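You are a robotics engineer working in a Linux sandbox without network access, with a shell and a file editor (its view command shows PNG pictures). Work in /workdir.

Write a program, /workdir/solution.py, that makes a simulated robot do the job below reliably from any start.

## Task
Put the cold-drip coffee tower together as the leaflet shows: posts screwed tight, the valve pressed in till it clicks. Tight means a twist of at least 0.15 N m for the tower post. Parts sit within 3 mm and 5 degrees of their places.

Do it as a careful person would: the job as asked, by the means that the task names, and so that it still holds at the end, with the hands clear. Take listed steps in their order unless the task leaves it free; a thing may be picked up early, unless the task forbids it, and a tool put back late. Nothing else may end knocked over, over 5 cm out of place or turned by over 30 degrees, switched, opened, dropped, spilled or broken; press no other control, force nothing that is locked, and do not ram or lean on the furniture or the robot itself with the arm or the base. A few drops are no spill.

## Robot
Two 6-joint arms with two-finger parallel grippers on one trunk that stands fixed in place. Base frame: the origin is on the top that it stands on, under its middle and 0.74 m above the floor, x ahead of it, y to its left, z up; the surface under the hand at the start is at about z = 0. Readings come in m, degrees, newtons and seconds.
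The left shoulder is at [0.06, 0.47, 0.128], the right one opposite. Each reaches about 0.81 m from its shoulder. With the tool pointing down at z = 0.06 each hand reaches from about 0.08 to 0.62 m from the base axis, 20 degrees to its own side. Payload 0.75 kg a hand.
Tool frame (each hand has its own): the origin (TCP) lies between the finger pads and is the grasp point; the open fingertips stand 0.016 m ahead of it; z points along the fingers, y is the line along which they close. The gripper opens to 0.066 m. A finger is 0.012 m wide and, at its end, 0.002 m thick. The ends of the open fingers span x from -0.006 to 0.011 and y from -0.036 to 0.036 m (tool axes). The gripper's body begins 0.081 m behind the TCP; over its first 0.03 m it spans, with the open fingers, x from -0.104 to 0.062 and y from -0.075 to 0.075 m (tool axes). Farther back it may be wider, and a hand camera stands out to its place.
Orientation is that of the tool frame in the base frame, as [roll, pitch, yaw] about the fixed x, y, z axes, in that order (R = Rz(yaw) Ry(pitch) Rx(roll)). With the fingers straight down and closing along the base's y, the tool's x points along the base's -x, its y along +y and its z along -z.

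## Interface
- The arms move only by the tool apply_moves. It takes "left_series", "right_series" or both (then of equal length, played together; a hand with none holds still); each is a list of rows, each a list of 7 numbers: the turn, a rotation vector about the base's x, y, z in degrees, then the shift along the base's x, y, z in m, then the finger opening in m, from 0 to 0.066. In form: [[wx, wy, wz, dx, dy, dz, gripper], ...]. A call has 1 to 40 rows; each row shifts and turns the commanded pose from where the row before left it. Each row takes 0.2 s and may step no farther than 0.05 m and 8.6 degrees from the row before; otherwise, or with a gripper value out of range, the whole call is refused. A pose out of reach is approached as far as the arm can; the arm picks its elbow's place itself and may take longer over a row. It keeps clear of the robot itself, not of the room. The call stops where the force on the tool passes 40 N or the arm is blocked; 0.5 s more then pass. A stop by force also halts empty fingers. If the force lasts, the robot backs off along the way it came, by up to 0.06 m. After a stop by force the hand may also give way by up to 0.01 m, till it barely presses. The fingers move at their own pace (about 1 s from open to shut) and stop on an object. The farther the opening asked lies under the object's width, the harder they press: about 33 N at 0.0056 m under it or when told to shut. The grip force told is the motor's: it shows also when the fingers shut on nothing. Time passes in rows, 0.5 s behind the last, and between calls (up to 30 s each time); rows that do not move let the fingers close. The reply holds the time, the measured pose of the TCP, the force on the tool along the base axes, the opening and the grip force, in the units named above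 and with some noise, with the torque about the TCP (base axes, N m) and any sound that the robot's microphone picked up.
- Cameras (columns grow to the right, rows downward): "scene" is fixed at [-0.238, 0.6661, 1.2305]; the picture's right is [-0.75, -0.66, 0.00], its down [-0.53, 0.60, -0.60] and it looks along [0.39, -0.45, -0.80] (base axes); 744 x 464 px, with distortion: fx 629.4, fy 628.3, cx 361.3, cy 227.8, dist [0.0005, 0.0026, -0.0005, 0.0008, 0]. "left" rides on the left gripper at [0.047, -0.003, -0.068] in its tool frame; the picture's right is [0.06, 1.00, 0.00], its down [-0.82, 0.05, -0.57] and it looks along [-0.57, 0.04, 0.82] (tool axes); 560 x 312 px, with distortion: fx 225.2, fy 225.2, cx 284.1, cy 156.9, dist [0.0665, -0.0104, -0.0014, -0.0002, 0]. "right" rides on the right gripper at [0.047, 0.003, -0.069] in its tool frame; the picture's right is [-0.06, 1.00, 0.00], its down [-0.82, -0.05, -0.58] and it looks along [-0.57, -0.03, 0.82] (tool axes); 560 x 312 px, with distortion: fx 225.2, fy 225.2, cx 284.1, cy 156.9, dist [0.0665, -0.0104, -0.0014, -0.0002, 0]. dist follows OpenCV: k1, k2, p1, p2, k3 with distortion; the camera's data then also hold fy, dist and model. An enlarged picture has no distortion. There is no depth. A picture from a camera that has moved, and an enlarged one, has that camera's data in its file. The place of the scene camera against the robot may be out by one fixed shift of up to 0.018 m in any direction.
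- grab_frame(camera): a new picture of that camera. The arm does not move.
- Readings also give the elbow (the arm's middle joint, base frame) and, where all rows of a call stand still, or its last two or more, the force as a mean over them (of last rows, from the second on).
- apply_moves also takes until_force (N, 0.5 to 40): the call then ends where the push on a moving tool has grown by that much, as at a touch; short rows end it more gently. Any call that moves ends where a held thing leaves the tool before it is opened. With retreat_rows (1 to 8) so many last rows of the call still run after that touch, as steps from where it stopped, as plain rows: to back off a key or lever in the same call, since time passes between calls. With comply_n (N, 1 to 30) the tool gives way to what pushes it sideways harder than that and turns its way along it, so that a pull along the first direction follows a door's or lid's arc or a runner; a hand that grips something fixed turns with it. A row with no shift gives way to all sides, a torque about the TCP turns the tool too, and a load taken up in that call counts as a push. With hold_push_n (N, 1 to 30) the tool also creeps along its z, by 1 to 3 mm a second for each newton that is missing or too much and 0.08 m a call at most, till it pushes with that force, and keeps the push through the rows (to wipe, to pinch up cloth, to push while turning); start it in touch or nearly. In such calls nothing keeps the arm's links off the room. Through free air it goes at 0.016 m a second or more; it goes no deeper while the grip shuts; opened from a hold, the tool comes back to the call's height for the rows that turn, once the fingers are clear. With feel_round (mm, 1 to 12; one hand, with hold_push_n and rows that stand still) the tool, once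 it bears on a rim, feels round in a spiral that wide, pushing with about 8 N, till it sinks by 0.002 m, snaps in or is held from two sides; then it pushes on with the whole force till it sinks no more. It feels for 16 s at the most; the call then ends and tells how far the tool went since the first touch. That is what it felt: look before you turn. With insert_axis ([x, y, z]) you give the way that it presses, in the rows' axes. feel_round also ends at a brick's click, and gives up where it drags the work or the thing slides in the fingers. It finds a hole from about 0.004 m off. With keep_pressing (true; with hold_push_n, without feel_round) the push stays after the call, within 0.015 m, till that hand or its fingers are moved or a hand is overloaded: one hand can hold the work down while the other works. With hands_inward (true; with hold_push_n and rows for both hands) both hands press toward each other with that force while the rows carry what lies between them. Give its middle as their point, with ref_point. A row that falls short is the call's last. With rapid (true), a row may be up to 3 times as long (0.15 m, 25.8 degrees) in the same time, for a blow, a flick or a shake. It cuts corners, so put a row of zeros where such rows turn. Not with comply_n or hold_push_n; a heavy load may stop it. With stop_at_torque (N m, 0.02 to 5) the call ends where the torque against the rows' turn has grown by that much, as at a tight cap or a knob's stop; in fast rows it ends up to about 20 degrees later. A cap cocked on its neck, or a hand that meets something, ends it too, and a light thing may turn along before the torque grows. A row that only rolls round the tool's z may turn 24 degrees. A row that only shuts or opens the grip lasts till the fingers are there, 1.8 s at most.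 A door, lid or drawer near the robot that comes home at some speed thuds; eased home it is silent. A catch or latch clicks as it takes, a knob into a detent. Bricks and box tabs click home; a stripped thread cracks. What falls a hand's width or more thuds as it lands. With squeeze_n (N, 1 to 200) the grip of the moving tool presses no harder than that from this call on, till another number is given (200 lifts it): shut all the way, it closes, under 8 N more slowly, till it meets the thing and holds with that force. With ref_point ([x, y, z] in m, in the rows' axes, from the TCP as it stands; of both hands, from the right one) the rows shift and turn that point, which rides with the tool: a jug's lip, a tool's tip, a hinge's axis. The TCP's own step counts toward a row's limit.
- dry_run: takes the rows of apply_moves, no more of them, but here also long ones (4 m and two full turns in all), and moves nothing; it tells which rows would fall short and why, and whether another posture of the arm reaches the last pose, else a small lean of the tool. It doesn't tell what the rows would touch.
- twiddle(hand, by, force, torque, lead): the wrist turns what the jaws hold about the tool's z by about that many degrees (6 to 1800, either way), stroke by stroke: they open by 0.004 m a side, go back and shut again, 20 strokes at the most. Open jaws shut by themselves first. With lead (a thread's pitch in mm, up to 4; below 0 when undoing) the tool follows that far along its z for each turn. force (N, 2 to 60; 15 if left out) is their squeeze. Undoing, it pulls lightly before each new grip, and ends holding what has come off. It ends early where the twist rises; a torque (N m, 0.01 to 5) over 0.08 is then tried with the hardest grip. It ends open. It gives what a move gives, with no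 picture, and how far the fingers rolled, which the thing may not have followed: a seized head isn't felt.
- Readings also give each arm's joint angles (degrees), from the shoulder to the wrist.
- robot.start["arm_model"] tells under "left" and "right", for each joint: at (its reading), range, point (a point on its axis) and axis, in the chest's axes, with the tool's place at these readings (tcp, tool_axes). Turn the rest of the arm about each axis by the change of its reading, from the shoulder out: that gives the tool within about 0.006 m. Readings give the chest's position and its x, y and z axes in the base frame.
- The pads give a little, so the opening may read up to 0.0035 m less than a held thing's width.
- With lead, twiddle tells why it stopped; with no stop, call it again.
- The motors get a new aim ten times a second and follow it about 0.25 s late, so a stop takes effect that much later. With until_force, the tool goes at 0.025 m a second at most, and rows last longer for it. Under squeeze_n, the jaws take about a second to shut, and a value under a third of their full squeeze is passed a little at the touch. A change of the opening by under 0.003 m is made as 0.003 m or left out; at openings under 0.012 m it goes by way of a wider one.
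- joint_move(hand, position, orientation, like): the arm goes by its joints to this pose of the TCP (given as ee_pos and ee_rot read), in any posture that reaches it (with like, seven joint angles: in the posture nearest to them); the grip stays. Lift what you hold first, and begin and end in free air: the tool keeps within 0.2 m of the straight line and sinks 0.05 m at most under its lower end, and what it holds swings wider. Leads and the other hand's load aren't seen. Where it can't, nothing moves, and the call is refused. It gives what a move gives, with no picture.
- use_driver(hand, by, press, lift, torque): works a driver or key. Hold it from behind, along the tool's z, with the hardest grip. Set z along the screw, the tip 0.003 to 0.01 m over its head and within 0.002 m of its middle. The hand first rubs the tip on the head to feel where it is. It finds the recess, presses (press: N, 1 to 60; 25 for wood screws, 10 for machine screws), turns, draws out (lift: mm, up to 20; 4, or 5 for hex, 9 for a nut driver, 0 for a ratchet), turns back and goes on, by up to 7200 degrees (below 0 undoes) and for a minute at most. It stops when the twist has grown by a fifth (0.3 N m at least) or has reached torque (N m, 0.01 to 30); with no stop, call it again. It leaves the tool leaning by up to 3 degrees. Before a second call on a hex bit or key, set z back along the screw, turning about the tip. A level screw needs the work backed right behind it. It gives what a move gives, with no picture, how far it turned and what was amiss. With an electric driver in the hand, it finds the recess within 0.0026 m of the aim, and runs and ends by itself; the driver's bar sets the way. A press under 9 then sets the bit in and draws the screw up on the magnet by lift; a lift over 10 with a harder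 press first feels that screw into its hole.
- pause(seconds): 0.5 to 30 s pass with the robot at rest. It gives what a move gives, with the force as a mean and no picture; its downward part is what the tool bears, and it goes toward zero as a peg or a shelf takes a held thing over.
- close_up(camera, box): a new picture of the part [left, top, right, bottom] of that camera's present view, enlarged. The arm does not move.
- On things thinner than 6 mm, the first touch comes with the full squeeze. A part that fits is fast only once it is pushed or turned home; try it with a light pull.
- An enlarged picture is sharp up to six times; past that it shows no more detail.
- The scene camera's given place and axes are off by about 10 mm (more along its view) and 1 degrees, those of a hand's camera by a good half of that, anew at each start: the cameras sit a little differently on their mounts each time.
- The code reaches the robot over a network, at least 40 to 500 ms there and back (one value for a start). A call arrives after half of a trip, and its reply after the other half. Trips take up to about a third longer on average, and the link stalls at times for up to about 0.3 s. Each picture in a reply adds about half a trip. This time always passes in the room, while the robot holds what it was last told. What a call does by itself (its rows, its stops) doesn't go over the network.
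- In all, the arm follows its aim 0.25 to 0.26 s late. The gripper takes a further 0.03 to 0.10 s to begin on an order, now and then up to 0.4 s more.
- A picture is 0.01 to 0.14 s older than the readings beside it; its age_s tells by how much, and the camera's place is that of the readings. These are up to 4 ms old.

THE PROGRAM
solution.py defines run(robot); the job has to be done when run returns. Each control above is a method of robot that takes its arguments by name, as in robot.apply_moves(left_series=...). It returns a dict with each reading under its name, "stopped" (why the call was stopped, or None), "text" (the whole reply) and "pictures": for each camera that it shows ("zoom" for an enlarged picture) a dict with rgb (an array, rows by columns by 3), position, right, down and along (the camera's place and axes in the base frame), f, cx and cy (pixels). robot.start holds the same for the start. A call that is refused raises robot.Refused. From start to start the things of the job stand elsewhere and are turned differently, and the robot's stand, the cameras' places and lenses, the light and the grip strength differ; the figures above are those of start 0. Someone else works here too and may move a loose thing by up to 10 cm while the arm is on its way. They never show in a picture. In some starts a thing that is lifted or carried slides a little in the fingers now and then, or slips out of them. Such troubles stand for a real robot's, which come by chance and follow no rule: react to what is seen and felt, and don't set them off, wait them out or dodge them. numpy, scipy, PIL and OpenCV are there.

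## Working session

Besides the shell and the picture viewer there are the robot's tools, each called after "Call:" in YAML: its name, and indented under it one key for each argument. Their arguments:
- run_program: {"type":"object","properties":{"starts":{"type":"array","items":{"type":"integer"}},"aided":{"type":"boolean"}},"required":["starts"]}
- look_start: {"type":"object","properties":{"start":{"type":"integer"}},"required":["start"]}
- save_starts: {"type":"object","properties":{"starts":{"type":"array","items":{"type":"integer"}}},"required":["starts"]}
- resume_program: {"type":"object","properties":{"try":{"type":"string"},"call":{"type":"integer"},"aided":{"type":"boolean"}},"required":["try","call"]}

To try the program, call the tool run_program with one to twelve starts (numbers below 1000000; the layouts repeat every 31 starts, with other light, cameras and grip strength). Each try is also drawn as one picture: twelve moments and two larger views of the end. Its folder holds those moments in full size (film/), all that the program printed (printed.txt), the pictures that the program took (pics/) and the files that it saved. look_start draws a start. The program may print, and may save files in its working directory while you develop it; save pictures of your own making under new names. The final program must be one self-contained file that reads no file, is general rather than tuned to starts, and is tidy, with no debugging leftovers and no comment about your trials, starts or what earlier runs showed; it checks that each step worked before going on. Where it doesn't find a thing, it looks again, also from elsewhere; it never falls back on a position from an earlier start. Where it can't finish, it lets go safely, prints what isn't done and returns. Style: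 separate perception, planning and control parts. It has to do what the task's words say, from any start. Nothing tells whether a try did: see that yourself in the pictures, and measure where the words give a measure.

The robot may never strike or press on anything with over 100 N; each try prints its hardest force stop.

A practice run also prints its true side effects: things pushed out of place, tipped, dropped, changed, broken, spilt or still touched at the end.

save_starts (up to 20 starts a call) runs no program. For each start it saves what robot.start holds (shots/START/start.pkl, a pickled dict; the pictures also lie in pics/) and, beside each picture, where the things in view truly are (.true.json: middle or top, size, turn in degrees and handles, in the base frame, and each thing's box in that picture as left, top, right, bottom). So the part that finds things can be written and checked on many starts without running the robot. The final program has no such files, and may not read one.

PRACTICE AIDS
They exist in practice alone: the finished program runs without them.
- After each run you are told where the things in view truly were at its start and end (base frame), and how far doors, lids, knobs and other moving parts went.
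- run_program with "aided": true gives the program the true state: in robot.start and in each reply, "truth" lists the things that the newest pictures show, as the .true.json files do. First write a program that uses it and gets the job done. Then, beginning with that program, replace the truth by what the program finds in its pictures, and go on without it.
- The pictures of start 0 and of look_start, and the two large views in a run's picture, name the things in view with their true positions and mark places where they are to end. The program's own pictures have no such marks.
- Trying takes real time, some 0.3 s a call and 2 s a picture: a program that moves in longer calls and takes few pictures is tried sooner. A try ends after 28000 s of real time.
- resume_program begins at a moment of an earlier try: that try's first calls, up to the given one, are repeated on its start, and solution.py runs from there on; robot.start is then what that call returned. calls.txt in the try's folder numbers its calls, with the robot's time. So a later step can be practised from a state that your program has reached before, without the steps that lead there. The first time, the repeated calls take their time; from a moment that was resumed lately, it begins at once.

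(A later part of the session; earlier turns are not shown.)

```bash
cd /workdir && cat src/50_room.py src/52_views.py src/54_grasps.py src/70_control.py
```

```text
# ======================================================================================
# PLANNING
# ======================================================================================

USABLE_RANGE = np.array([[-150, 150], [-80, 64], [30, 168], [-150, 150], [13, 121], [-167, 167]]) * DEG
FOLDED = np.array([[0, -35, 110, 0, 70, 0], [0, -52, 150, 0, 45, 0], [0, -20, 135, 0, 35, 0]]) * DEG
RAISED = np.array([[0, -35, 85, 0, 70, 0], [0, -10, 60, 0, 85, 0]]) * DEG


def strain(q):
    """How awkward postures are: zero well inside the joints' ranges, infinite outside them."""
    margin = np.minimum(q - USABLE_RANGE[:, 0], USABLE_RANGE[:, 1] - q)
    cost = np.sum(np.maximum(1 - margin / (15 * DEG), 0) ** 2, axis=-1)
    return np.where(np.all(margin > 0, axis=-1), cost, np.inf)


def at_waist(q, waist):
    return np.append(waist, q[1:])


@functools.lru_cache(maxsize=512)
def probes(solid, spacing):
    return solid.skin(spacing)


class Room:
    """All that one arm, and what it holds, has to keep clear of."""
    FAR = 0.04
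    MARGINS = np.array([15, 15, 15, 15, 15, 7, 1.5, 5, 0]) * MM     # as in `arm_shapes`, then the load

    def __init__(self, world, hand, but=(), other_arm=None):
        self.flaws, self.hand = world.flaws[hand], hand
        other = OTHER_HAND[hand]
        links = world.links(other) if other_arm is None else world.flaws[other].links(other_arm)
        items = FIXTURES + [(LINKS[0], world.links(hand)[0])] + arm_shapes(links, world.link.opening(other))
        items += [(thing.shape, world.pose(thing)) for thing in world.placed()
                  if thing.bearer != hand and thing not in but]
        self.solids = [(solid, inverse(pose)) for shape, pose in items for solid in shape.bulk]
        skins = [carry(pose, probes(solid, solid.radius / 3)) for shape, pose in items for solid in shape.bulk]
        self.low = np.array([skin.min(axis=0) for skin in skins])
        self.high = np.array([skin.max(axis=0) for skin in skins])

    def clearance(self, q, opening, load=None):
        """For each posture, the room to spare toward things and toward the table.

        The load is a shape and its pose in the tool's axes.
        """
        links = self.flaws.links(q)
        shapes = arm_shapes(links, opening) + ([(load[0], links[-1] @ load[1])] if load else [])
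        moving = [(solid, poses, margin) for (shape, poses), margin in zip(shapes, self.MARGINS) for solid in shape.bulk]
        things, table = np.full((2, len(q)), self.FAR)
        for solid, poses, margin in moving[3:]:
            points = probes(solid, max(5 * MM, 1.3 * margin, solid.radius / 12))
            table = np.minimum(table, (poses[:, Z, :3] @ points.T + poses[:, Z, 3:]).min(axis=1) - margin)
            centres = carry(poses, solid.centre[None])
            apart = length(np.maximum(np.maximum(self.low - centres, centres - self.high), 0)) - solid.radius - margin
            for k in np.argsort(apart.min(axis=0)):
                rows = np.flatnonzero((apart[:, k] < things) & (things > -5 * MM))
                if len(rows):
                    things[rows] = np.minimum(things[rows], self._gap(k, poses[rows], points, margin + things[rows]) - margin)
        return things, table

    def _gap(self, k, poses, points, of_interest):
        solid, to_solid = self.solids[k]
        spots = carry(poses, points)
        outside = np.maximum(self.low[k] - spots, spots - self.high[k]).max(axis=2)
        near = outside < np.maximum(of_interest, 0)[:, None]
        gaps = np.full(near.shape, np.inf)
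        gaps[near] = np.maximum(solid.distance(carry(to_solid, spots[near])), outside[near])
        return gaps.min(axis=1)

    def cost(self, tools, opening, roomy=12 * MM):
        """How poor each tool pose is to be at: infinite where it is out of reach or collides."""
        q = self.flaws.readings(tools)
        cost = strain(q)
        rows = np.flatnonzero(np.isfinite(cost))
        if len(rows):
            things, table = self.clearance(q[rows], opening)
            cost[rows] += np.where(np.minimum(things, table) > 0, 2 * np.maximum(1 - things / roomy, 0) ** 2, np.inf)
        return cost


def travel_between(a, b):
    return length((a - b) * [0.5, 0.5, 0.4, 0.15, 0.2, 0.08])


def waypoints(room, start, goal):
    """Postures that a path may go through: above and behind its ends, folded up, and some at random."""
    tools = room.flaws.links(np.array([start, goal]))[-1]
    poses = [shift(z=height) @ tools for height in (0.04, 0.08, 0.13, 0.19, 0.26)]
    poses += [tools @ shift(z=-distance) for distance in (0.05, 0.11)]
    lifted = room.flaws.readings(np.concatenate(poses))
    shoulder_back = [end - np.eye(6)[SHOULDER] * angle * DEG for end in (start, goal) for angle in (10, 22, 36)]
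    folded = np.array([posture + np.array([1, 0, 0, 0, 0, 1]) * (start + share * (goal - start))
                       for posture in (FOLDED[0], *RAISED) for share in (0, 0.5, 1)])
    random = np.random.default_rng(0)
    nodes = np.vstack([lifted, shoulder_back, folded])
    nodes = nodes[np.isfinite(strain(nodes))]
    nodes = np.vstack([nodes, random.choice(nodes, 30) + random.normal(0, 12 * DEG, (30, 6))])
    return np.vstack([start, goal, nodes[np.isfinite(strain(nodes))]])


def route(room, start, goal, opening, load, margin):
    """A short path of postures that keeps the margin, or near its ends as much as there is there."""
    ends = room.flaws.links(np.array([start, goal]))[-1]
    at_ends = np.minimum(*room.clearance(np.array([start, goal]), opening, load)) - 1.5 * MM

    def spare(q):
        tools = room.flaws.links(q)[-1]
        away = length(tools[:, None, :3, 3] - ends[:, :3, 3]) + 0.1 * length(tools[:, None, :3, X] - ends[:, :3, X])
        needed = np.minimum(np.min(at_ends + 0.12 * np.maximum(away - 0.03, 0), axis=1), margin)
        return np.minimum(*room.clearance(q, opening, load)) - needed

    nodes = waypoints(room, start, goal)
    nodes = nodes[spare(nodes) >= 0]
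    lengths = travel_between(nodes[:, None], nodes) + 0.03
    free = set()
    for _ in range(250):
        _, before = csgraph.dijkstra(lengths, indices=0, return_predecessors=True)
        path = [1]
        while path[0] > 0:
            path.insert(0, before[path[0]])
        if path[0] < 0:
            break
        for a, b in zip(path, path[1:]):
            if (a, b) not in free:
                q = np.linspace(nodes[a], nodes[b], int(lengths[a, b] / 0.014) + 2)
                if spare(q[::4]).min() < 0 or spare(q).min() < 0:
                    lengths[a, b] = lengths[b, a] = np.inf
                    break
                free.add((a, b))
        else:
            return nodes[path[1:]]
    raise Trouble(f"the {room.hand} arm has no free path")
EYE = shift(0.047, 0, -0.068) @ turn(Y, -21 * DEG)      # looks just past the fingertips


def bearing(hand, point):
    x, y = point[:2] - SHOULDERS[hand][:2]
    return np.arctan2(y, x)


def viewpoint(room, target, distance, blockers, seen_from=(), headroom=25 * MM):
    """A posture from which the hand's camera has a free view of the target, unlike the postures given."""
    choices = itertools.product((-50, -25, 0, 25, 50), (35, 50, 65, 80), (-55, 0, 55), (1, 1.25))
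    aside, elevation, roll, farther = np.array(list(choices)).T
    eyes = (shift(*target) @ turn(Z, bearing(room.hand, target) + aside * DEG) @ turn(Y, (90 + elevation) * DEG)
            @ turn(Z, roll * DEG) @ shift(z=-distance * farther))
    q = room.flaws.readings(eyes @ inverse(EYE))
    cost = strain(q) + 3 * (farther - 1) + ((elevation - 58) / 30) ** 2 + 0.002 * (np.abs(aside) + np.abs(roll))
    for earlier in seen_from:
        cost += 3 * np.exp(-np.nan_to_num(length((q - earlier) * [2, 1, 1, 1, 1, 0.6]) / (45 * DEG)) ** 2)
    for k in np.flatnonzero(np.isfinite(cost)):
        around = target + 0.025 * np.array([[0, 0, 0], [1, 0, 0], [-1, 0, 0], [0, 1, 0], [0, -1, 0]]) - eyes[k, :3, 3]
        cost[k] += 4 * hidden(around, [(shape, shift(*-eyes[k, :3, 3]) @ pose) for shape, pose in blockers]).mean()
    for k in np.argsort(cost)[:np.isfinite(cost).sum()]:
        things, table = room.clearance(q[k:k + 1], FULLY_OPEN)
        if things[0] >= headroom and table[0] >= Room.FAR:
            return q[k]
    return None


def parking(hand, eye, points, weights):
    """Folded postures, those first in which the arm hides least of the points from the eye."""
    outward = 1 if hand == "left" else -1
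    postures = np.array([at_waist(q, outward * waist * DEG) for q in FOLDED[1:] for waist in range(-15, 121, 15)])
    joints = np.stack([link_poses(hand, postures)[k][:, :3, 3] for k in (SHOULDER, ELBOW, WRIST_PITCH, -1)], axis=1)
    spine = np.linspace(joints[:, :-1], joints[:, 1:], 6, axis=1).reshape(len(postures), -1, 3) - eye
    missed_by = np.sum(spine ** 2, axis=2)[..., None] - (spine @ unit(points - eye).T) ** 2
    covered = (missed_by < 0.055 ** 2).any(axis=1) @ weights / weights.sum()
    return postures[np.argsort(covered + 0.005 * np.abs(postures[:, WAIST]))]
@dataclass(frozen=True)
class Pinch:
    """A place at which a part can be taken, in millimetres; the fingertips go `reach` past it."""
    height: float
    width: float
    reach: float = 5
    at: tuple = (0, 0)
    yaws: tuple = tuple(range(0, 360, 15))
    cost: float = 0.0


SHELF_PINCHES = [Pinch(8, 56, 4, (-26, 0), (0, 180), 0.2), Pinch(8, 56, 4, (26, 0), (0, 180), 0.2),
                 Pinch(8, 32, 4, (0, 43), (90, 270)), Pinch(8, 32, 4, (0, 62), (90, 270), 0.7)]
PINCHES = {
    CARAFE: [Pinch(64, 54, 6)],
    FUNNEL: [Pinch(14, 58)],
    DARK_SHELF: SHELF_PINCHES,
    POST: [Pinch(76, 22, 8), Pinch(50, 22, 6, cost=1.5)],
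    CUP: [Pinch(64, 54, 7), Pinch(40, 54, 7, cost=1.5)],
    STONE: [Pinch(38.5, 12, 4)],
    DISH: [Pinch(14, 58)],
    PALE_SHELF: SHELF_PINCHES,
    VALVE: [Pinch(33, 48)],
    FLASK: [Pinch(73, 54)],
    LID: [Pinch(22.5, 18, 4), Pinch(10.5, 56, 3, cost=2)],
}
PAD_MIDDLE = 2 * MM
STANDOFF = 45 * MM


@dataclass(frozen=True)
class Grasp:
    """A way to hold a part: the tool leans about the line between the pads, away from the part's axis."""
    pinch: Pinch
    lean: float
    yaw: float

    @property
    def width(self):
        return self.pinch.width * MM

    @property
    def opening(self):
        return min(self.width + 14 * MM, FULLY_OPEN)

    @property
    def release(self):
        return self.width + 6 * MM

    @property
    def point(self):
        return np.array([*self.pinch.at, self.pinch.height]) * MM

    def tool(self):
        """The tool's pose in the part's axes."""
        return (shift(*self.point) @ turn(Z, self.yaw * DEG) @ turn(Y, (180 - self.lean) * DEG)
                @ shift(-PAD_MIDDLE, 0, self.pinch.reach * MM - FINGERTIP))


@functools.cache
def grasps_of(shape):
    """All the grasps that the open hand can come to, along its own axis, without touching the part."""
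    grasps = []
    for pinch, lean in itertools.product(PINCHES[shape], range(-170, 181, 10)):
        for yaws in [pinch.yaws] if shape.round else [(yaw,) for yaw in pinch.yaws]:
            grasp = Grasp(pinch, lean, yaws[0])
            hand = np.vstack([part.skin for part in (GRIPPER_BODY, *fingers(grasp.opening))])
            hand = np.vstack([hand - back * UP for back in (0, 0.015, 0.03)])
            if shape.distance(carry(grasp.tool, hand[length(hand) < 0.15])).min() > 2 * MM:
                grasps += [Grasp(pinch, lean, yaw) for yaw in yaws]
    return grasps


def levelled(shape, pose):
    """A round part's pose, spun about its axis so that its y is level."""
    if not shape.round or abs(pose[Z, Z]) > 0.995:
        return pose
    return pose @ turn(Z, np.arctan2(pose[Z, Y], pose[Z, X]))


def way_costs(room, tools, opening, taking):
    """The cost of working at each tool pose and of rising from it; in taking, also of coming along its axis."""
    slant = np.arccos(np.clip(-tools[:, Z, Z], -1, 1))
    costs = np.where(slant < 75 * DEG, (slant / (40 * DEG)) ** 2, np.inf)
    ways = [(tools, 1), (shift(z=0.03) @ tools, 0.3)]
    if taking:
        costs[np.abs(tools[:, Z, Y]) > 0.3] = np.inf
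        ways += [(tools @ shift(z=-back), 0.15) for back in (STANDOFF, STANDOFF / 2)]
    for way, weight in ways:
        rows = np.flatnonzero(np.isfinite(costs))
        costs[rows] += weight * room.cost(way[rows], opening)
    return costs


def grasp_costs(room, shape, pose, taking):
    """The cost of each of a shape's grasps, for taking it from this pose or for putting it there."""
    costs = []
    for pinch, grasps in itertools.groupby(grasps_of(shape), lambda grasp: grasp.pinch):
        grasps = list(grasps)
        tools = pose @ np.array([grasp.tool for grasp in grasps])
        costs.append(pinch.cost / 2 + way_costs(room, tools, grasps[0].opening if taking else grasps[0].release, taking))
    return np.concatenate(costs)


def best_of_like(shape, costs):
    """For each grasp, the least cost among those that hold the part alike."""
    if not shape.round:
        return costs
    return np.repeat(costs.reshape(-1, len(Pinch.yaws)).min(axis=1), len(Pinch.yaws))


@dataclass(frozen=True)
class Seat:
    """Where a part belongs: a pose on its support, into which it goes by `depth`."""
    support: object
    local: np.ndarray
    depth: float
    drops: tuple = (0.0,)       # the heights from which it may be let go

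    def pose(self, world):
        return world.pose(self.support) @ self.local


DROP_COST = 150


def seating_costs(room, shape, pose, drops):
    costs = [grasp_costs(room, shape, shift(z=drop) @ pose, False) + DROP_COST * drop for drop in drops]
    return best_of_like(shape, np.min(costs, axis=0))


def placements(room, thing, grasp, pose, drops):
    """The poses, best first, at which a held thing can be let go at this pose, spun any way that is alike."""
    spins = np.arange(0, 360 if thing.shape.round else 1, 10) * DEG
    goals = np.concatenate([shift(z=drop) @ pose @ turn(Z, spins) for drop in drops])
    costs = way_costs(room, goals @ inverse(thing.local), grasp.release, False) + DROP_COST * np.repeat(drops, len(spins))
    return goals[np.argsort(costs)[:np.isfinite(costs).sum()]]
# ======================================================================================
# CONTROL
# ======================================================================================

class Interrupted(Trouble):
    """The robot ended a move early."""


class Lag:
    """How far each joint stays behind its command: droop under weight, plus friction either way.

    A small Kalman filter per joint corrects both terms from every move in free air.
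    """
    DROOP = np.array([0, -2.9, -0.9, 0, -9.0, 0]) * DEG
    FRICTION = np.array([0.15, 0.3, 0.36, 0.06, 0.1, 0.03]) * DEG
    LOADED_FRICTION = np.array([0, 1.45, 0, 0, 0, 0]) * DEG
    NOISE = 0.14 * DEG

    def __init__(self, hand):
        self.hand = hand
        self.correction = np.zeros((6, 2))
        self.spread = np.array([np.diag([0.4 * DEG, 0.3 * friction + 0.02 * DEG]) ** 2 for friction in self.FRICTION])

    def at(self, q, sides):
        levers = gravity_levers(link_poses(self.hand, q))
        friction = self.FRICTION + self.LOADED_FRICTION * np.abs(levers) + self.correction[:, 1]
        return self.DROOP * levers + self.correction[:, 0] + sides * np.maximum(friction, 0)

    def learn(self, q, sides, aim, travel):
        self.spread[:, 0, 0] += (0.07 * DEG) ** 2 + (0.1 * DEG) ** 2 * min(travel / (10 * DEG), 9)
        self.spread[:, 1, 1] += (0.03 * self.FRICTION) ** 2
        weights = np.stack([np.ones(6), sides], axis=1)
        pull = np.einsum("jab,jb->ja", self.spread, weights)
        gain = pull / (np.sum(pull * weights, axis=1) + self.NOISE ** 2)[:, None]
        self.correction += gain * np.clip(aim - q - self.at(q, sides), -DEG, DEG)[:, None]
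        self.spread -= gain[:, :, None] * pull[:, None, :]


class Arm:
    """Moves one arm along paths of joint readings, and works its gripper."""
    REVERSAL = 0.04 * DEG

    def __init__(self, link, hand):
        self.link, self.hand = link, hand
        self.lag = Lag(hand)
        self.sides = np.zeros(6)
        self.grip = FULLY_OPEN
        self.aim = self.q

    @property
    def q(self):
        return self.link.joints(self.hand)

    @property
    def opening(self):
        return self.link.opening(self.hand)

    def take_over(self):
        """Gives the arm one absolute command, so that its commanded pose is known from here on."""
        aim = self.q + self.lag.at(self.q, 0)
        tool = tool_pose(self.hand, aim)
        angles = Rotation.from_matrix(tool[:3, :3]).as_euler("xyz", degrees=True)
        self.link.call("joint_move", hand=self.hand, position=tool[:3, 3].tolist(), orientation=angles.tolist())
        self.aim, self.sides = aim, np.zeros(6)

    def follow(self, legs, speed, free=True):
        """Moves along each leg's waypoints, easing at its end. A move that may touch something is not `free`."""
        q = start = self.q
        aims = []
        for leg in legs:
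            for target in self._timed(np.vstack([q, leg]), speed):
                self.sides = np.clip(self.sides + (target - q) / self.REVERSAL, -1, 1)
                aims.append(target + self.lag.at(target, self.sides))
                q = target
        self.command(aims + aims[-1:])
        if free:
            self.lag.learn(self.q, self.sides, self.aim, np.abs(q - start)[:WRIST_ROLL].max())

    def set_grip(self, opening, **options):
        self.grip = float(np.clip(opening, 0, FULLY_OPEN))
        self.command([self.aim] * 2, **options)

    def command(self, aims, **options):
        """Sends one row for each aim."""
        aims = np.clip(aims, JOINT_RANGE[:, 0] + 1.5 * DEG, JOINT_RANGE[:, 1] - 0.5 * DEG)
        tools = tool_pose(self.hand, np.vstack([self.aim, aims]))
        rows = []
        for before, after in zip(tools, tools[1:]):
            step = nudge_between(before, after) * (not np.array_equal(before, after))
            count = int(max(length(step[:3]) / 0.049, length(step[3:]) / (8.5 * DEG))) + 1
            rows += [[*(step[3:] / DEG / count).tolist(), *(step[:3] / count).tolist(), self.grip]] * count
        self.aim = aims[-1]
        for first in range(0, len(rows), 40):
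            reply = self.link.call("apply_moves", **{self.hand + "_series": rows[first:first + 40]}, **options)
            if reply["stopped"] or "out of reach" in reply["text"]:
                self.aim, self.sides = self.q, np.zeros(6)
                raise Interrupted(reply["stopped"] or "a pose was out of reach")

    def _timed(self, path, speed):
        """The path cut into rows of 0.2 s, starting and ending gently."""
        fine = np.vstack([path[:1]] + [np.linspace(a, b, int(np.abs(b - a).max() / (4 * DEG)) + 2)[1:]
                                       for a, b in zip(path, path[1:])])
        tools = tool_pose(self.hand, fine)
        steps = np.array([nudge_between(a, b) for a, b in zip(tools, tools[1:])])
        travel = np.max([length(steps[:, :3]), 0.3 * length(steps[:, 3:]),
                         0.25 * np.abs(np.diff(fine, axis=0)).max(axis=1)], axis=0)
        reached = np.concatenate([[0], np.cumsum(travel + 1e-9)])
        count = int(reached[-1] / (0.2 * speed)) + 1
        count += min(count - 1, 3)
        pace = np.minimum(np.minimum(np.arange(count), np.arange(count)[::-1]) + 1, 4)
        marks = reached[-1] * np.cumsum(pace) / pace.sum()
        return np.stack([np.interp(marks, reached, joint) for joint in fine.T], axis=1)


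class Link:
    """The connection to the robot; it keeps the newest readings."""

    def __init__(self, robot):
        self.robot, self.reading = robot, robot.start

    def call(self, control, **arguments):
        try:
            reply = getattr(self.robot, control)(**arguments)
        except self.robot.Refused as refusal:
            raise Trouble(f"{control} was refused: {refusal}") from refusal
        if "clock" in reply:
            self.reading = reply
        return reply

    def close_up(self, camera, box):
        return self.call("close_up", camera=camera, box=box)["pictures"]["zoom"]

    def opening(self, hand):
        return self.reading[hand + "_gripper_width"]

    def tool(self, hand):
        rotation = Rotation.from_euler("xyz", self.reading[hand + "_ee_rot"], degrees=True)
        return frame(rotation.as_matrix(), self.reading[hand + "_ee_pos"])

    def joints(self, hand):
        """The joint angles, worked out from the tool's pose, which is read more finely."""
        mirror = np.array([-1, 1, 1, -1, 1, -1]) if hand == "left" else 1
        coarse = np.delete(self.reading[hand + "_joint angles"], 2) * DEG * mirror
        fine = joints_for(hand, self.tool(hand))
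        return fine if np.all(np.abs(fine - coarse) < DEG) else coarse
```

```bash
cd /workdir && cat src/75_hand.py src/80_task.py dev/hook.py dev/mk.sh dev/x1.py dev/env.py dev/sh.py
```

```text
class Hand:
    """One arm at work: it moves by the world's calibration and keeps the world up to date."""
    IN_GRIP = np.array([2 * MM, 0.7 * MM, 2 * MM, 2 * DEG, 4 * DEG, 2 * DEG])

    def __init__(self, world, name):
        self.world, self.name = world, name
        self.arm, self.flaws = Arm(world.link, name), world.flaws[name]
        self.grasp = None
        self.parking = at_waist(FOLDED[1], 0)

    @property
    def tool(self):
        return self.world.tool(self.name)

    @property
    def held(self):
        return self.world.held_by(self.name)

    def room(self, *but):
        return Room(self.world, self.name, but)

    # Moving

    def travel(self, q, margin=20 * MM):
        """Goes to a posture by a free path."""
        load = self.held and (self.held.shape, self.held.local)
        self.arm.follow(route(self.room(), self.arm.q, q, self.arm.opening, load, margin), 0.2)

    def travel_to(self, tool):
        self.travel(self.flaws.readings(tool))

    def glide(self, tool, speed=0.06, free=True):
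        """Moves the tool in a straight line."""
        nudge = nudge_between(self.tool, tool)
        count = int(max(length(nudge[:3]) / 0.015, length(nudge[3:]) / (5 * DEG))) + 1
        q = self.flaws.readings(nudged_many(self.tool, np.outer(np.arange(1, count + 1) / count, nudge)))
        if not np.all((q > JOINT_RANGE[:, 0]) & (q < JOINT_RANGE[:, 1])):
            raise Trouble(f"the {self.name} arm can't go straight on")
        self.arm.follow([q], speed, free)

    def settle(self, tool, within=0.7 * MM):
        """Glides to a pose and corrects what is left over."""
        for _ in range(5):
            self.glide(tool)
            error = nudge_between(self.tool, tool)
            if length(error[:2]) < within and abs(error[Z]) < 1.5 * within and length(error[3:]) < 0.5 * DEG:
                return

    def rise(self, height):
        """Goes straight up, by the height or as far as the arm reaches."""
        tools = shift(z=np.linspace(height, 0, 8, endpoint=False)) @ self.tool
        within_reach = tools[np.isfinite(strain(self.flaws.readings(tools)))]
        if len(within_reach):
            self.glide(within_reach[0], 0.08)

    def park(self):
        if np.abs(self.arm.q - self.parking).max() > 3 * DEG:
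            self.travel(self.parking)

    # Looking

    def look(self, *things, around=()):
        """Looks at the things past the fingertips; returns the shot and the verdicts."""
        tips = carry(self.tool, np.array([[0, -0.5, 0], [0, 0.5, 0]]) * (self.arm.opening + 0.02) + FINGERTIP * UP)
        return self.world.look(self.name, things, [tips, *around])

    def look_from_afar(self, target, distance, seen_from=(), headroom=25 * MM):
        """Goes to where the target can be seen and takes a whole picture; None if there is no such place."""
        blockers = [(thing.shape, self.world.pose(thing)) for thing in self.world.placed()
                    if thing.shape.distance(carry(inverse(self.world.pose(thing)), target[None]))[0] > 0.03]
        q = viewpoint(self.room(), target, distance, blockers + FIXTURES, seen_from, headroom)
        if q is None:
            return None
        self.travel(q, headroom)
        return self.world.photograph(self.name)

    # Taking and letting go

    def sight(self, thing):
        """Makes sure that a thing is still where it was; else it counts as lost."""
        self.world.loosen(thing, doubt(4, 0.3, 0.2, 3) if self.world.stands_flat(thing) else doubt(4, 3, 3, 3))
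        shot, verdicts = self.look(thing)
        if not verdicts[thing] and not self.world.look("scene", [thing])[1][thing]:
            self.world.lose(thing)
            raise Trouble(f"the {thing.shape.name} is not where it was")
        return shot

    def take(self, thing, grasp):
        """Comes up to a thing, looking twice on the way, and pinches it."""
        world = self.world
        heading = levelled(thing.shape, world.pose(thing)) @ grasp.tool

        def pinching():
            nudge = nudge_between(heading @ inverse(grasp.tool), world.pose(thing), thing.shape.round)
            return nudged(heading @ inverse(grasp.tool), nudge) @ grasp.tool

        self.arm.set_grip(grasp.opening)
        standoffs = heading @ shift(z=-STANDOFF * np.array([2.4, 2, 1.6, 1.3, 1]))
        self.travel_to(standoffs[np.argmax(np.isfinite(self.room().cost(standoffs, grasp.opening)))])
        world.observe_fingers(self.sight(thing))
        self.settle(pinching() @ shift(z=-STANDOFF), 1.5 * MM)
        self.sight(thing)
        if not np.isfinite(way_costs(self.room(thing), pinching()[None], grasp.opening, True)[0]):
            raise Trouble(f"there is no room to take the {thing.shape.name} this way")
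        self.settle(pinching() @ shift(z=-0.016))
        self.glide(pinching(), 0.04, free=False)
        if length(nudge_between(self.tool, pinching())[:3]) > 4 * MM:
            self.glide(self.tool @ shift(z=-STANDOFF))
            raise Trouble(f"the fingers met something on the way to the {thing.shape.name}")
        self.pinch(thing, grasp)

    def pinch(self, thing, grasp):
        self.arm.set_grip(0)
        if not self.has(grasp):
            self.arm.set_grip(grasp.opening)
            self.glide(self.tool @ shift(z=-STANDOFF))
            raise Trouble(f"the fingers missed the {thing.shape.name}")
        pose = self.world.pose(thing)
        aside = carry(inverse(self.tool) @ pose, grasp.point[None])[0, Y]
        self.world.assume(thing, shift(*-aside * self.tool[:3, Y]) @ pose, self.IN_GRIP, self.name, grasp.point)
        self.grasp = grasp

    def has(self, grasp):
        return -4.5 * MM < self.arm.opening - grasp.width < 2 * MM

    def inspect(self, *others):
        """Finds out how the held thing lies in the fingers now; returns the shot."""
        thing = self.held
        if not self.has(self.grasp):
            raise Trouble(f"the {thing.shape.name} has slipped")
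        self.world.loosen(thing, self.IN_GRIP)
        shot, verdicts = self.look(thing, *others)
        if not verdicts[thing]:
            self.world.loosen(thing, self.IN_GRIP * 3)
            if not self.world.observe(shot, thing):
                raise Trouble(f"the {thing.shape.name} can't be made out in the hand")
        return shot

    def let_go(self, support):
        thing = self.held
        self.arm.set_grip(self.grasp.release)
        self.world.assume(thing, self.world.pose(thing), doubt(2, 3, 3, 2), support)

    # Setting down

    def aim(self, goal, height):
        """The tool pose that brings the held thing to a height over its goal."""
        pose = self.world.pose(self.held)
        nudge = nudge_between(pose, shift(z=height) @ goal, self.held.shape.round)
        return nudged(pose, nudge) @ inverse(self.held.local)

    def height_over(self, goal):
        return self.world.pose(self.held)[Z, 3] - goal[Z, 3]

    def bring(self, seat, overhead):
        """Carries the held thing to just over its seat; returns the height at which it is to be let go."""
        world, thing = self.world, self.held
        for goal in placements(self.room(), thing, self.grasp, seat.pose(world), seat.drops)[:4]:
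            tools = shift(z=np.linspace(max(overhead - goal[Z, 3], 0.03), 0.03, 8)) @ goal @ inverse(thing.local)
            try:
                self.travel_to(tools[np.argmax(strain(self.flaws.readings(tools)) < 1)])
                break
            except Interrupted:
                raise
            except Trouble:
                continue
        else:
            raise Trouble(f"the {thing.shape.name} can't be set down as it is held")
        drop = goal[Z, 3] - seat.pose(world)[Z, 3]
        self.inspect()
        if self.height_over(seat.pose(world)) > seat.depth + 0.03:
            self.glide(self.aim(seat.pose(world), self.height_over(seat.pose(world))))
        self.glide(self.aim(seat.pose(world), seat.depth + 8 * MM))
        self.inspect()
        world.look("scene", [thing, seat.support or thing])
        self.settle(self.aim(seat.pose(world), seat.depth + 2.5 * MM), 0.5 * MM)
        return drop

    def lower(self, seat, until):
        """Lowers the held thing in short steps, till it is at this height or something bears it."""
        goal = seat.pose(self.world)
        wanted = self.height_over(goal)
        while wanted > until:
            wanted = max(wanted - (8 * MM if 12 * MM < wanted < seat.depth - 5 * MM else 3 * MM), until)
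            self.glide(self.aim(goal, wanted), 0.03, free=False)
            if self.height_over(goal) > wanted + 3 * MM:
                break
        return self.height_over(goal)
# ======================================================================================
# TASK
# ======================================================================================

@dataclass(frozen=True)
class Step:
    """A line of the leaflet, in millimetres: a part goes onto its support, and in by `depth`."""
    shape: Shape
    support: Shape
    at: tuple
    depth: float
    drops: tuple = (0,)


STEPS = [
    Step(CARAFE, BASE, (0, 0, 24), 6),
    Step(FUNNEL, CARAFE, (0, 0, 65), 7),
    Step(DARK_SHELF, BASE, (0, 0, 126), 20),
    *(Step(POST, BASE, (x, y, 138), 8) for x, y in STUDS),
    Step(CUP, DARK_SHELF, (0, 0, -6), 18),
    Step(STONE, CUP, (0, 0, 21.5), 52.5, (0, 4, 8, 13, 18)),
    Step(DISH, CUP, (0, 0, 67), 7),
    Step(PALE_SHELF, BASE, (0, 0, 226), 12),
    Step(VALVE, PALE_SHELF, (0, 0, -12), 24),
    Step(FLASK, VALVE, (0, 0, 29), 11),
    Step(LID, FLASK, (0, 0, 72), 8),
]
FURNITURE = [LEAFLET, RACK, BLOCK]


class Builder:
    """Puts the tower together, step by step."""

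    def __init__(self, robot):
        self.world = World(Link(robot), [BASE, *FURNITURE, *(step.shape for step in STEPS)])
        self.hands = {name: Hand(self.world, name) for name in HANDS}
        self.base = self.world.things[0]

    def thing(self, shape):
        return next(thing for thing in self.world.things if thing.shape is shape)

    def turn_of(self, name):
        """Gets the other arm out of the way, and returns the named hand."""
        self.hands[OTHER_HAND[name]].park()
        return self.hands[name]

    # Getting to know the table

    def fold_arms(self):
        eye = self.world.mount("scene")[:3, 3]
        points = np.array(list(itertools.product(np.linspace(0.1, 0.55, 8), np.linspace(-0.5, 0.4, 12), (0, 0.1))))
        for hand in self.hands.values():
            hand.parking = parking(hand.name, eye, points, 1.0 + 3 * (np.abs(points[:, Y]) < 0.15))[0]
            hand.arm.take_over()
            hand.arm.follow([at_waist(FOLDED[0], hand.arm.q[WAIST]), hand.parking], 0.2)

    def survey(self):
        """Finds all things, and calibrates the arms and the cameras on them."""
        world = self.world
        self.fold_arms()
        shots = [world.panorama()]
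        world.find(shots)
        for hand in self.hands.values():
            inward = -1 if hand.name == "left" else 1
            targets = [(carry(world.pose(self.base), 0.06 * UP[None])[0], 0.3)] * 3
            targets += [(SHOULDERS[hand.name] * [1, 1, 0] + turn(Z, inward * waist * DEG)[:3, X] * 0.34, 0.38)
                        for waist in (80, 45, 5)]
            seen_from = []
            for target, distance in targets:
                shot = hand.look_from_afar(target, distance, seen_from, Room.FAR)
                if shot:
                    seen_from.append(hand.arm.q)
                    shots.append(shot)
                    world.observe_fingers(shot)
                    world.review(shot, [self.base])
                    world.estimate.solve(1)
            hand.park()
        world.confirm(shots)
        world.find(shots[:0:-1] + shots[:1])
        world.estimate.solve()

    # The steps

    def seat_of(self, step):
        return Seat(self.thing(step.support), shift(*np.array(step.at) * MM), step.depth * MM,
                    tuple(drop * MM for drop in step.drops))

    def choose(self, things, seat):
        """The best hand, part and grasp for bringing one of the things to the seat."""
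        world, shape, options = self.world, things[0].shape, []
        for name in HANDS:
            for thing in things:
                room = Room(world, name, [thing], self.hands[OTHER_HAND[name]].parking)
                costs = grasp_costs(room, shape, levelled(shape, world.pose(thing)), True)
                costs += seating_costs(room, shape, seat.pose(world), seat.drops)
                options.append((costs.min(), name, thing, grasps_of(shape)[costs.argmin()]))
        cost, *choice = min(options, key=lambda option: option[0])
        if not np.isfinite(cost):
            raise Trouble(f"no hand can bring the {shape.name} to its place")
        return choice

    def overhead(self):
        tower = [thing for thing in self.world.placed() if self.world.root(thing) is self.base]
        return max(self.world.pose(thing)[Z, 3] + thing.shape.height for thing in tower) + 0.015

    def install(self, step):
        world, seat = self.world, self.seat_of(step)
        name, thing, grasp = self.choose([t for t in world.placed() if t.shape is step.shape and not t.seated], seat)
        hand = self.turn_of(name)
        hand.take(thing, grasp)
        hand.rise(0.04)
        hand.inspect()
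        drop = hand.bring(seat, self.overhead())
        hand.lower(seat, drop - 2.5 * MM * (drop == 0))
        hand.inspect()
        hand.let_go(seat.support)
        hand.rise(0.05)
        hand.look(thing)
        world.look("scene", [thing])
        world.assume(thing, seat.pose(world), doubt(0.7, 0.2, 0.2, 0.4), seat.support)


def run(robot):
    builder = Builder(robot)
    builder.survey()
    for step in STEPS:
        builder.install(step)
# ---------------- development hook (not part of the final program)
import pickle,time,io,os,traceback,sys
np.set_printoptions(precision=1,suppress=True,linewidth=200)
_T0=time.time(); _LOG=open('log.txt','w'); _S=dict(calls=0,clock=0,truth={},shots=0,world=None,rec=[],tcall=0,pics={})
def log(*a): print(f"[{_S['calls']} {_S['clock']:.0f}s {time.time()-_T0:.0f}]",*a,file=_LOG,flush=True)
_N={'coffee tower base':BASE,'coffee carafe':CARAFE,'carafe funnel':FUNNEL,'dark tower shelf':DARK_SHELF,'pale tower shelf':PALE_SHELF,'grounds cup':CUP,'filter stone':STONE,'sprinkler dish':DISH,'water flask':FLASK,'flask lid':LID,'tower post':POST,'drip valve':VALVE}
_call=Link.call
def _c(self,control,**k):
    t=time.time(); _S['calls']+=1
    r=_call(self,control,**k); _S['tcall']+=time.time()-t
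    _S['clock']=r.get('clock',_S['clock'])
    if r.get('truth'): _S['truth']=r['truth']
    extra=[l for l in r['text'].split('\n') if l and not l.startswith(('clock','left','right','chest'))] if control!='close_up' else []
    if r['stopped'] or extra: log('   REPLY',control,r['stopped'],extra)
    return r
Link.call=_c
_cmd=Arm.command
def _cm(self,aims,**o):
    try: _cmd(self,aims,**o)
    finally:
        r=self.link.reading; h=self.hand
        _S['rec'].append(dict(call=_S['calls'],hand=h,aim=self.aim.copy(),q=self.q.copy(),sides=self.sides.copy(),rows=len(aims),grip=self.grip,opening=self.opening,force=r[h+'_force'],torque=r[h+'_ft_torque'],gf=r[h+'_grasp_force'],corr=self.lag.correction.copy()))
Arm.command=_cm
def _terr(w,t):
    c=carry(w.pose(t),t.shape.centre[None])[0]; e=[(length(c-u['centre']),u) for u in _S['truth'] if _N.get(u['name']) is t.shape]
    if not e: return ''
    u=min(e,key=lambda x:x[0])[1]; return f"err{(c-u['centre'])*1000} tilt {tilt_of(w.pose(t))/DEG:.1f}/{u['tilt']}"
_ms=match_shape
def match_shape(*a):
    m=_ms(*a); _S['match']=m; _S['args']=a; return m
_ob=World._observe
def _o(self,shot,thing):
    _S['match']=None; _S['misfit']=None; v=_ob(self,shot,thing); m=_S['match']
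    if m is not None and shot.n in _S['pics']:
        a=_S['args']; _S['pics'][shot.n]['obs'].append(dict(shape=a[1].name,guess=a[2],spread=a[3],blockers=[(s.name,T) for s,T in a[4]],pose=m.pose,verdict=v,held=thing.bearer in HANDS,support=m.support))
    if m is not None: shot.__dict__.setdefault('notes',[]).append((thing.shape,m.pose,v,f"{thing.shape.name[:6]}:{ {True:'Y',False:'N',None:'?'}[v]} {m.support:.2f}/{m.share:.2f}"+(f"/{_S['misfit']:.0f}" if _S['misfit'] is not None else '')))
    return v
World._observe=_o
_add=Estimate.add
def _a(self,s,limit):
    r=_add(self,s,limit); _S['misfit']=s.misfit; return r
Estimate.add=_a
def _draw(w,shot):
    notes=shot.__dict__.get('notes',[]); v=shot.view; k=1 if v.size[0]>700 else 1.5
    im=cv2.resize(v.rgb[:,:,::-1],None,fx=k,fy=k,interpolation=cv2.INTER_CUBIC)
    for s,T,ok,_ in notes:
        e,_=visible_edges(v,s,T,[],6)
        for u in v.project(carry(T,e.points)): cv2.circle(im,tuple(int(round(a*8)) for a in (u+.5)*k-.5),6,{True:(0,255,0),False:(0,0,255),None:(255,0,255)}[ok],-1,cv2.LINE_AA,3)
    cv2.imwrite(f"v{shot.n:03d}_{shot.name}.jpg",im)
_sh=World._shot
def _s(self,name,pic):
    s=_sh(self,name,pic); s.n=_S['calls']; _S['world']=self
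    _S['pics'][s.n]=dict(name=name,pic={**pic,'rgb':cv2.imencode('.png',pic['rgb'])[1]},white=s.view.white,reading={k:v for k,v in self.link.reading.items() if k!='pictures'},truth=_S['truth'],obs=[])
    return s
World._shot=_s
_rv=World.review
def _r(self,shot,first=()):
    n=len(shot.__dict__.get('notes',[])); t=time.time(); v=_rv(self,shot,first)
    log('   shot',shot.name,f'f{shot.view.focal:.0f} {time.time()-t:.1f}s',', '.join(x[3] for x in shot.__dict__.get('notes',[])[n:]),'|',*[_terr(self,t) for t in list(first)[:1]]); _draw(self,shot); return v
World.review=_r
_of=World.observe_fingers
def _f(self,shot):
    _S['misfit']=None; v=_of(self,shot); m=_S['match']; log('   fingers',v,m and round(m.support,2),_S['misfit'] and round(_S['misfit'])); return v
World.observe_fingers=_f
def _wrap(cls,name,after=None,before=None):
    f=getattr(cls,name)
    def g(self,*a,**k):
        if before: before(self,*a,**k)
        r=f(self,*a,**k)
        if after: after(self,r,*a,**k)
        return r
    setattr(cls,name,g)
def _things(w):
    for t in w.things: log('     ',t.shape.name,carry(w.pose(t),t.shape.centre[None])[0]*1000 if w.root(t).known else 'LOST',_terr(w,t) if w.root(t).known else '')
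_wrap(World,'find',lambda w,r,*a,**k:log('find; lost:',[t.shape.name for t in w.lost()]))
_wrap(World,'disown',before=lambda w,t:log('DISOWN',t.shape.name))
def _gl(h,r,tool,speed=0,free=True):
    e=nudge_between(tool,h.tool); R=h.world.link.reading; log('      glide','' if free else 'touch',e[:3]*1000,e[3:]/DEG,'F',R[h.name+'_force'],'T',R[h.name+'_ft_torque'],'z %.1f'%(h.tool[2,3]*1000))
_wrap(Hand,'glide',_gl)
_wrap(Hand,'travel',lambda h,r,q,*a:log('      travel',h.name,q/DEG,'err',(tool_pose(h.name,h.arm.q)-tool_pose(h.name,q))[:3,3]*1000))
_wrap(Hand,'take',lambda h,r,t,g:log('  taken, opening',h.arm.opening),lambda h,t,g:log('  take',h.name,t.shape.name,g.pinch.height,g.pinch.at,'lean',g.lean,'yaw',g.yaw))
def _ins(h,r,*a):
    e=nudge_between(inverse(h.grasp.tool)@shift(*h.grasp.point),h.held.local@shift(*h.grasp.point),h.held.shape.round); log('  in hand',e[:3]*1000,e[3:]/DEG)
_wrap(Hand,'inspect',_ins)
_wrap(Hand,'lower',lambda h,r,*a:log('  lowered to %.1f'%(r*1000)))
_wrap(Arm,'set_grip',lambda a,r,o,**k:log('      grip',round(o*1000,1),'->',a.opening*1000,a.link.reading[a.hand+'_grasp_force']))
class _P(pickle.Pickler):
    def persistent_id(s,o):
        if isinstance(o,Link): return 'link'
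        if isinstance(o,(type,Shape)):
            for k,v in globals().items():
                if v is o and (isinstance(o,Shape) or o.__module__==Link.__module__): return k
def save_state(b,tag):
    buf=io.BytesIO(); _P(buf).dump(b); open(f"state_{_S['calls']}.pkl",'wb').write(buf.getvalue()); log('STATE',tag)
def load_state(path,link):
    class U(pickle.Unpickler):
        def persistent_load(s,k): return link if k=='link' else globals()[k]
    _S['calls']=int(path.split('_')[-1][:-4]); return U(io.BytesIO(path_bytes(path))).load()
def path_bytes(p): return open(p,'rb').read()
def _sv(b,r):
    w=b.world; _S['truth']=w.link.robot.start.get('truth',[]); _things(w)
    for h in HANDS: log(h,'offsets',w.flaws[h].offsets.value/DEG,'foot',w.flaws[h].foot.unknown.value*1000,'cam',w.cameras[h].unknown.value*1000)
_wrap(Builder,'survey',_sv)
_wrap(Builder,'install',before=lambda b,step:save_state(b,f'step {STEPS.index(step)} {step.shape.name}'))
_run=run
def run(robot):
    try: (globals().get('dev_run') or _run)(robot)
    except Exception: log(traceback.format_exc()); print(traceback.format_exc()[-700:])
    finally:
        pickle.dump(_S['rec'],open('rec.pkl','wb')); pickle.dump(_S['pics'],open('pics.pkl','wb')); print(f"real {time.time()-_T0:.0f}s, in calls {_S['tcall']:.0f}s, calls {_S['calls']}, cwd {os.getcwd()}")
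#!/bin/bash
# mk.sh [extra dev files...] : development build; mk.sh final : clean build
cd /workdir
if [ "$1" = final ]; then python3 dev/join.py > solution.py; else (python3 dev/join.py; cat dev/hook.py "$@") > solution.py; fi
python3 -m py_compile solution.py && wc -l solution.py
def dev_run(robot):
    b=Builder(robot); b.survey()
    for step in STEPS[:3]: b.install(step)
    save_state(b,'end')
import os; os.environ["OMP_NUM_THREADS"]=os.environ["OPENBLAS_NUM_THREADS"]="1"
import sys,pickle,glob,time,os
for _f in sorted(glob.glob('/workdir/src/*.py')): exec(compile(open(_f).read(),_f,'exec'))
np.set_printoptions(precision=2,suppress=True,linewidth=170)
NAMES={'coffee tower base':BASE,'coffee carafe':CARAFE,'carafe funnel':FUNNEL,'dark tower shelf':DARK_SHELF,'pale tower shelf':PALE_SHELF,'grounds cup':CUP,'filter stone':STONE,'sprinkler dish':DISH,'water flask':FLASK,'flask lid':LID,'tower post':POST,'drip valve':VALVE}
def truth_pose(t):
    s=NAMES[t['name']]; return shift(*t['centre'])@turn(Z,t['yaw']*DEG)@shift(*-s.centre)
def cam_pose(c):
    U,_,V=np.linalg.svd(np.stack([c['right'],c['down'],c['along']],1)); return frame(U@V,c['position'])
def overlay(view,items,k=2,blockers=(),gap=4):
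    im=cv2.resize(view.rgb[:,:,::-1],None,fx=k,fy=k,interpolation=cv2.INTER_CUBIC) if k!=1 else view.rgb[:,:,::-1].copy()
    for it in items:
        s,T=it[:2]; col=it[2] if len(it)>2 else (255,0,255)
        e,_=visible_edges(view,s,T,[b for b in blockers if b[1] is not T],gap/k)
        for u in view.project(carry(T,e.points)): cv2.circle(im,tuple(int(round(a*8)) for a in (u+.5)*k-.5),7,col,-1,cv2.LINE_AA,3)
    return im
def sheet(ims,cols,path='/workdir/tmp/a.png',w=None):
    if w: ims=[cv2.resize(i,(w,int(i.shape[0]*w/i.shape[1])),interpolation=cv2.INTER_AREA) for i in ims]
    H=max(i.shape[0] for i in ims); W=max(i.shape[1] for i in ims); ims=[np.pad(i,((0,H-i.shape[0]),(0,W-i.shape[1]),(0,0))) for i in ims]; ims+=[ims[0]*0]*(-len(ims)%cols)
    cv2.imwrite(path,np.vstack([np.hstack(ims[i:i+cols]) for i in range(0,len(ims),cols)]))
def label(im,t,y=14):
    cv2.putText(im,str(t),(3,y),cv2.FONT_HERSHEY_SIMPLEX,0.5,(0,0,0),3,cv2.LINE_AA); cv2.putText(im,str(t),(3,y),cv2.FONT_HERSHEY_SIMPLEX,0.5,(0,255,255),1,cv2.LINE_AA); return im
SURVEYS=sorted(glob.glob('/workdir/runs/01[01]_start*'),key=lambda r:int(r.split('start')[1]))
def zooms(run):
    L=pickle.load(open(f'/workdir/runs/{run}/log.pkl','rb')); out=[]; last=None
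    for tag,r,cmd in L:
        if 'clock' in r: last=r
        if 'zoom' in r['pictures']: out.append(dict(tag=tag,pic=r['pictures']['zoom'],reading=last,truth=r.get('truth')))
    return out
def bright(rgb,g=0.55): return (255*(rgb/255.)**g).astype(np.uint8)
def tool_of(reading,hand): return frame(Rotation.from_euler('xyz',reading[hand+'_ee_rot'],degrees=True).as_matrix(),reading[hand+'_ee_pos'])
def survey(n):
    r=[r for r in SURVEYS if r.endswith('start%d'%n)][0]; return r,pickle.load(open(r+'/log.pkl','rb'))
FLAT=np.full((64**3,len(MATERIALS)),76,np.uint8)
def survey_views(n):
    r,d=survey(n); b=pickle.load(open('/workdir/tmp/boot2.pkl','rb'))[r]
    vs=[View(mosaic([l['pic'] for l in d['log'] if l['tag']=='tile']))]+[View(l['pic']) for l in d['log'] if l['camera']!='scene']
    usual={}
    for v,(h,C,B) in zip(vs,b['views']): v.cam=C; v.hand=h; v.balance(C,usual.get(h,v.white)); usual[h]=v.white
    return vs,d,b
SHAPES={s.name:s for s in [*NAMES.values(),LEAFLET,RACK,BLOCK,TRUNK,ARM_FOOT,*LINKS,GRIPPER_BODY,*fingers(.066)]}; SHAPES['x']=finger_roots(66.)
STARTS=[0,2,4,5,6,8,10,11,16]
def crop(v,s,g,W=270):
    u=v.project(carry(g,s.skin)); c=(u.min(0)+u.max(0))/2; r=np.ptp(u,axis=0).max()*.62; k=W/(2*r); M=np.array([[k,0,-k*(c[0]-r)],[0,k,-k*(c[1]-r)]])
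    return View(dict(rgb=cv2.warpAffine(v.rgb,M,(W,W),flags=cv2.INTER_CUBIC),f=v.focal*k,cx=k*v.centre[0]+M[0,2],cy=k*v.centre[1]+M[1,2]))
def rundir(r): return sorted(glob.glob(f'/workdir/runs/{r}*'))[0]
def load_state(path,link=None):
    class U(pickle.Unpickler):
        def persistent_load(s,k): return link if k=='link' else globals()[k]
    return U(open(path,'rb')).load()
def load_pics(r):
    P=pickle.load(open(rundir(r)+'/pics.pkl','rb'))
    for p in P.values(): p['pic']['rgb']=cv2.imdecode(p['pic']['rgb'],1)
    return P
def view_of(p):
    v=View(p['pic']); v.white=p['white']; return v
def blockers_of(p,o):
    ops=[p['reading'][h+'_gripper_width'] for h in HANDS if True]; out=[]; k={'fingers':0,'finger roots':0}
    for n,T in o['blockers']:
        if n in k: out.append((fingers(ops[k[n]])[n!='fingers'],T)); k[n]+=1
        else: out.append((SHAPES[n],T))
    return out
import sys,glob,cv2,numpy as np
run=sorted(glob.glob(f'/workdir/runs/{sys.argv[1]}*'))[0]; cols=int(sys.argv[2]); ims=[]
for a in sys.argv[3:]:
    raw=a.endswith('r'); n=int(a.rstrip('r'))
    f=glob.glob(f'{run}/v{n:03d}_*.jpg')[0]; im=cv2.imread(f); w=1500//cols
    im=cv2.resize(im,(w,int(im.shape[0]*w/im.shape[1])),interpolation=cv2.INTER_AREA); cv2.putText(im,a,(4,16),0,.55,(0,255,255),2); ims.append(im)
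H=max(i.shape[0] for i in ims); ims=[np.pad(i,((0,H-i.shape[0]),(0,0),(0,0))) for i in ims]; ims+=[ims[0]*0]*(-len(ims)%cols)
cv2.imwrite('/workdir/tmp/a.png',np.vstack([np.hstack(ims[i:i+cols]) for i in range(0,len(ims),cols)]))
```

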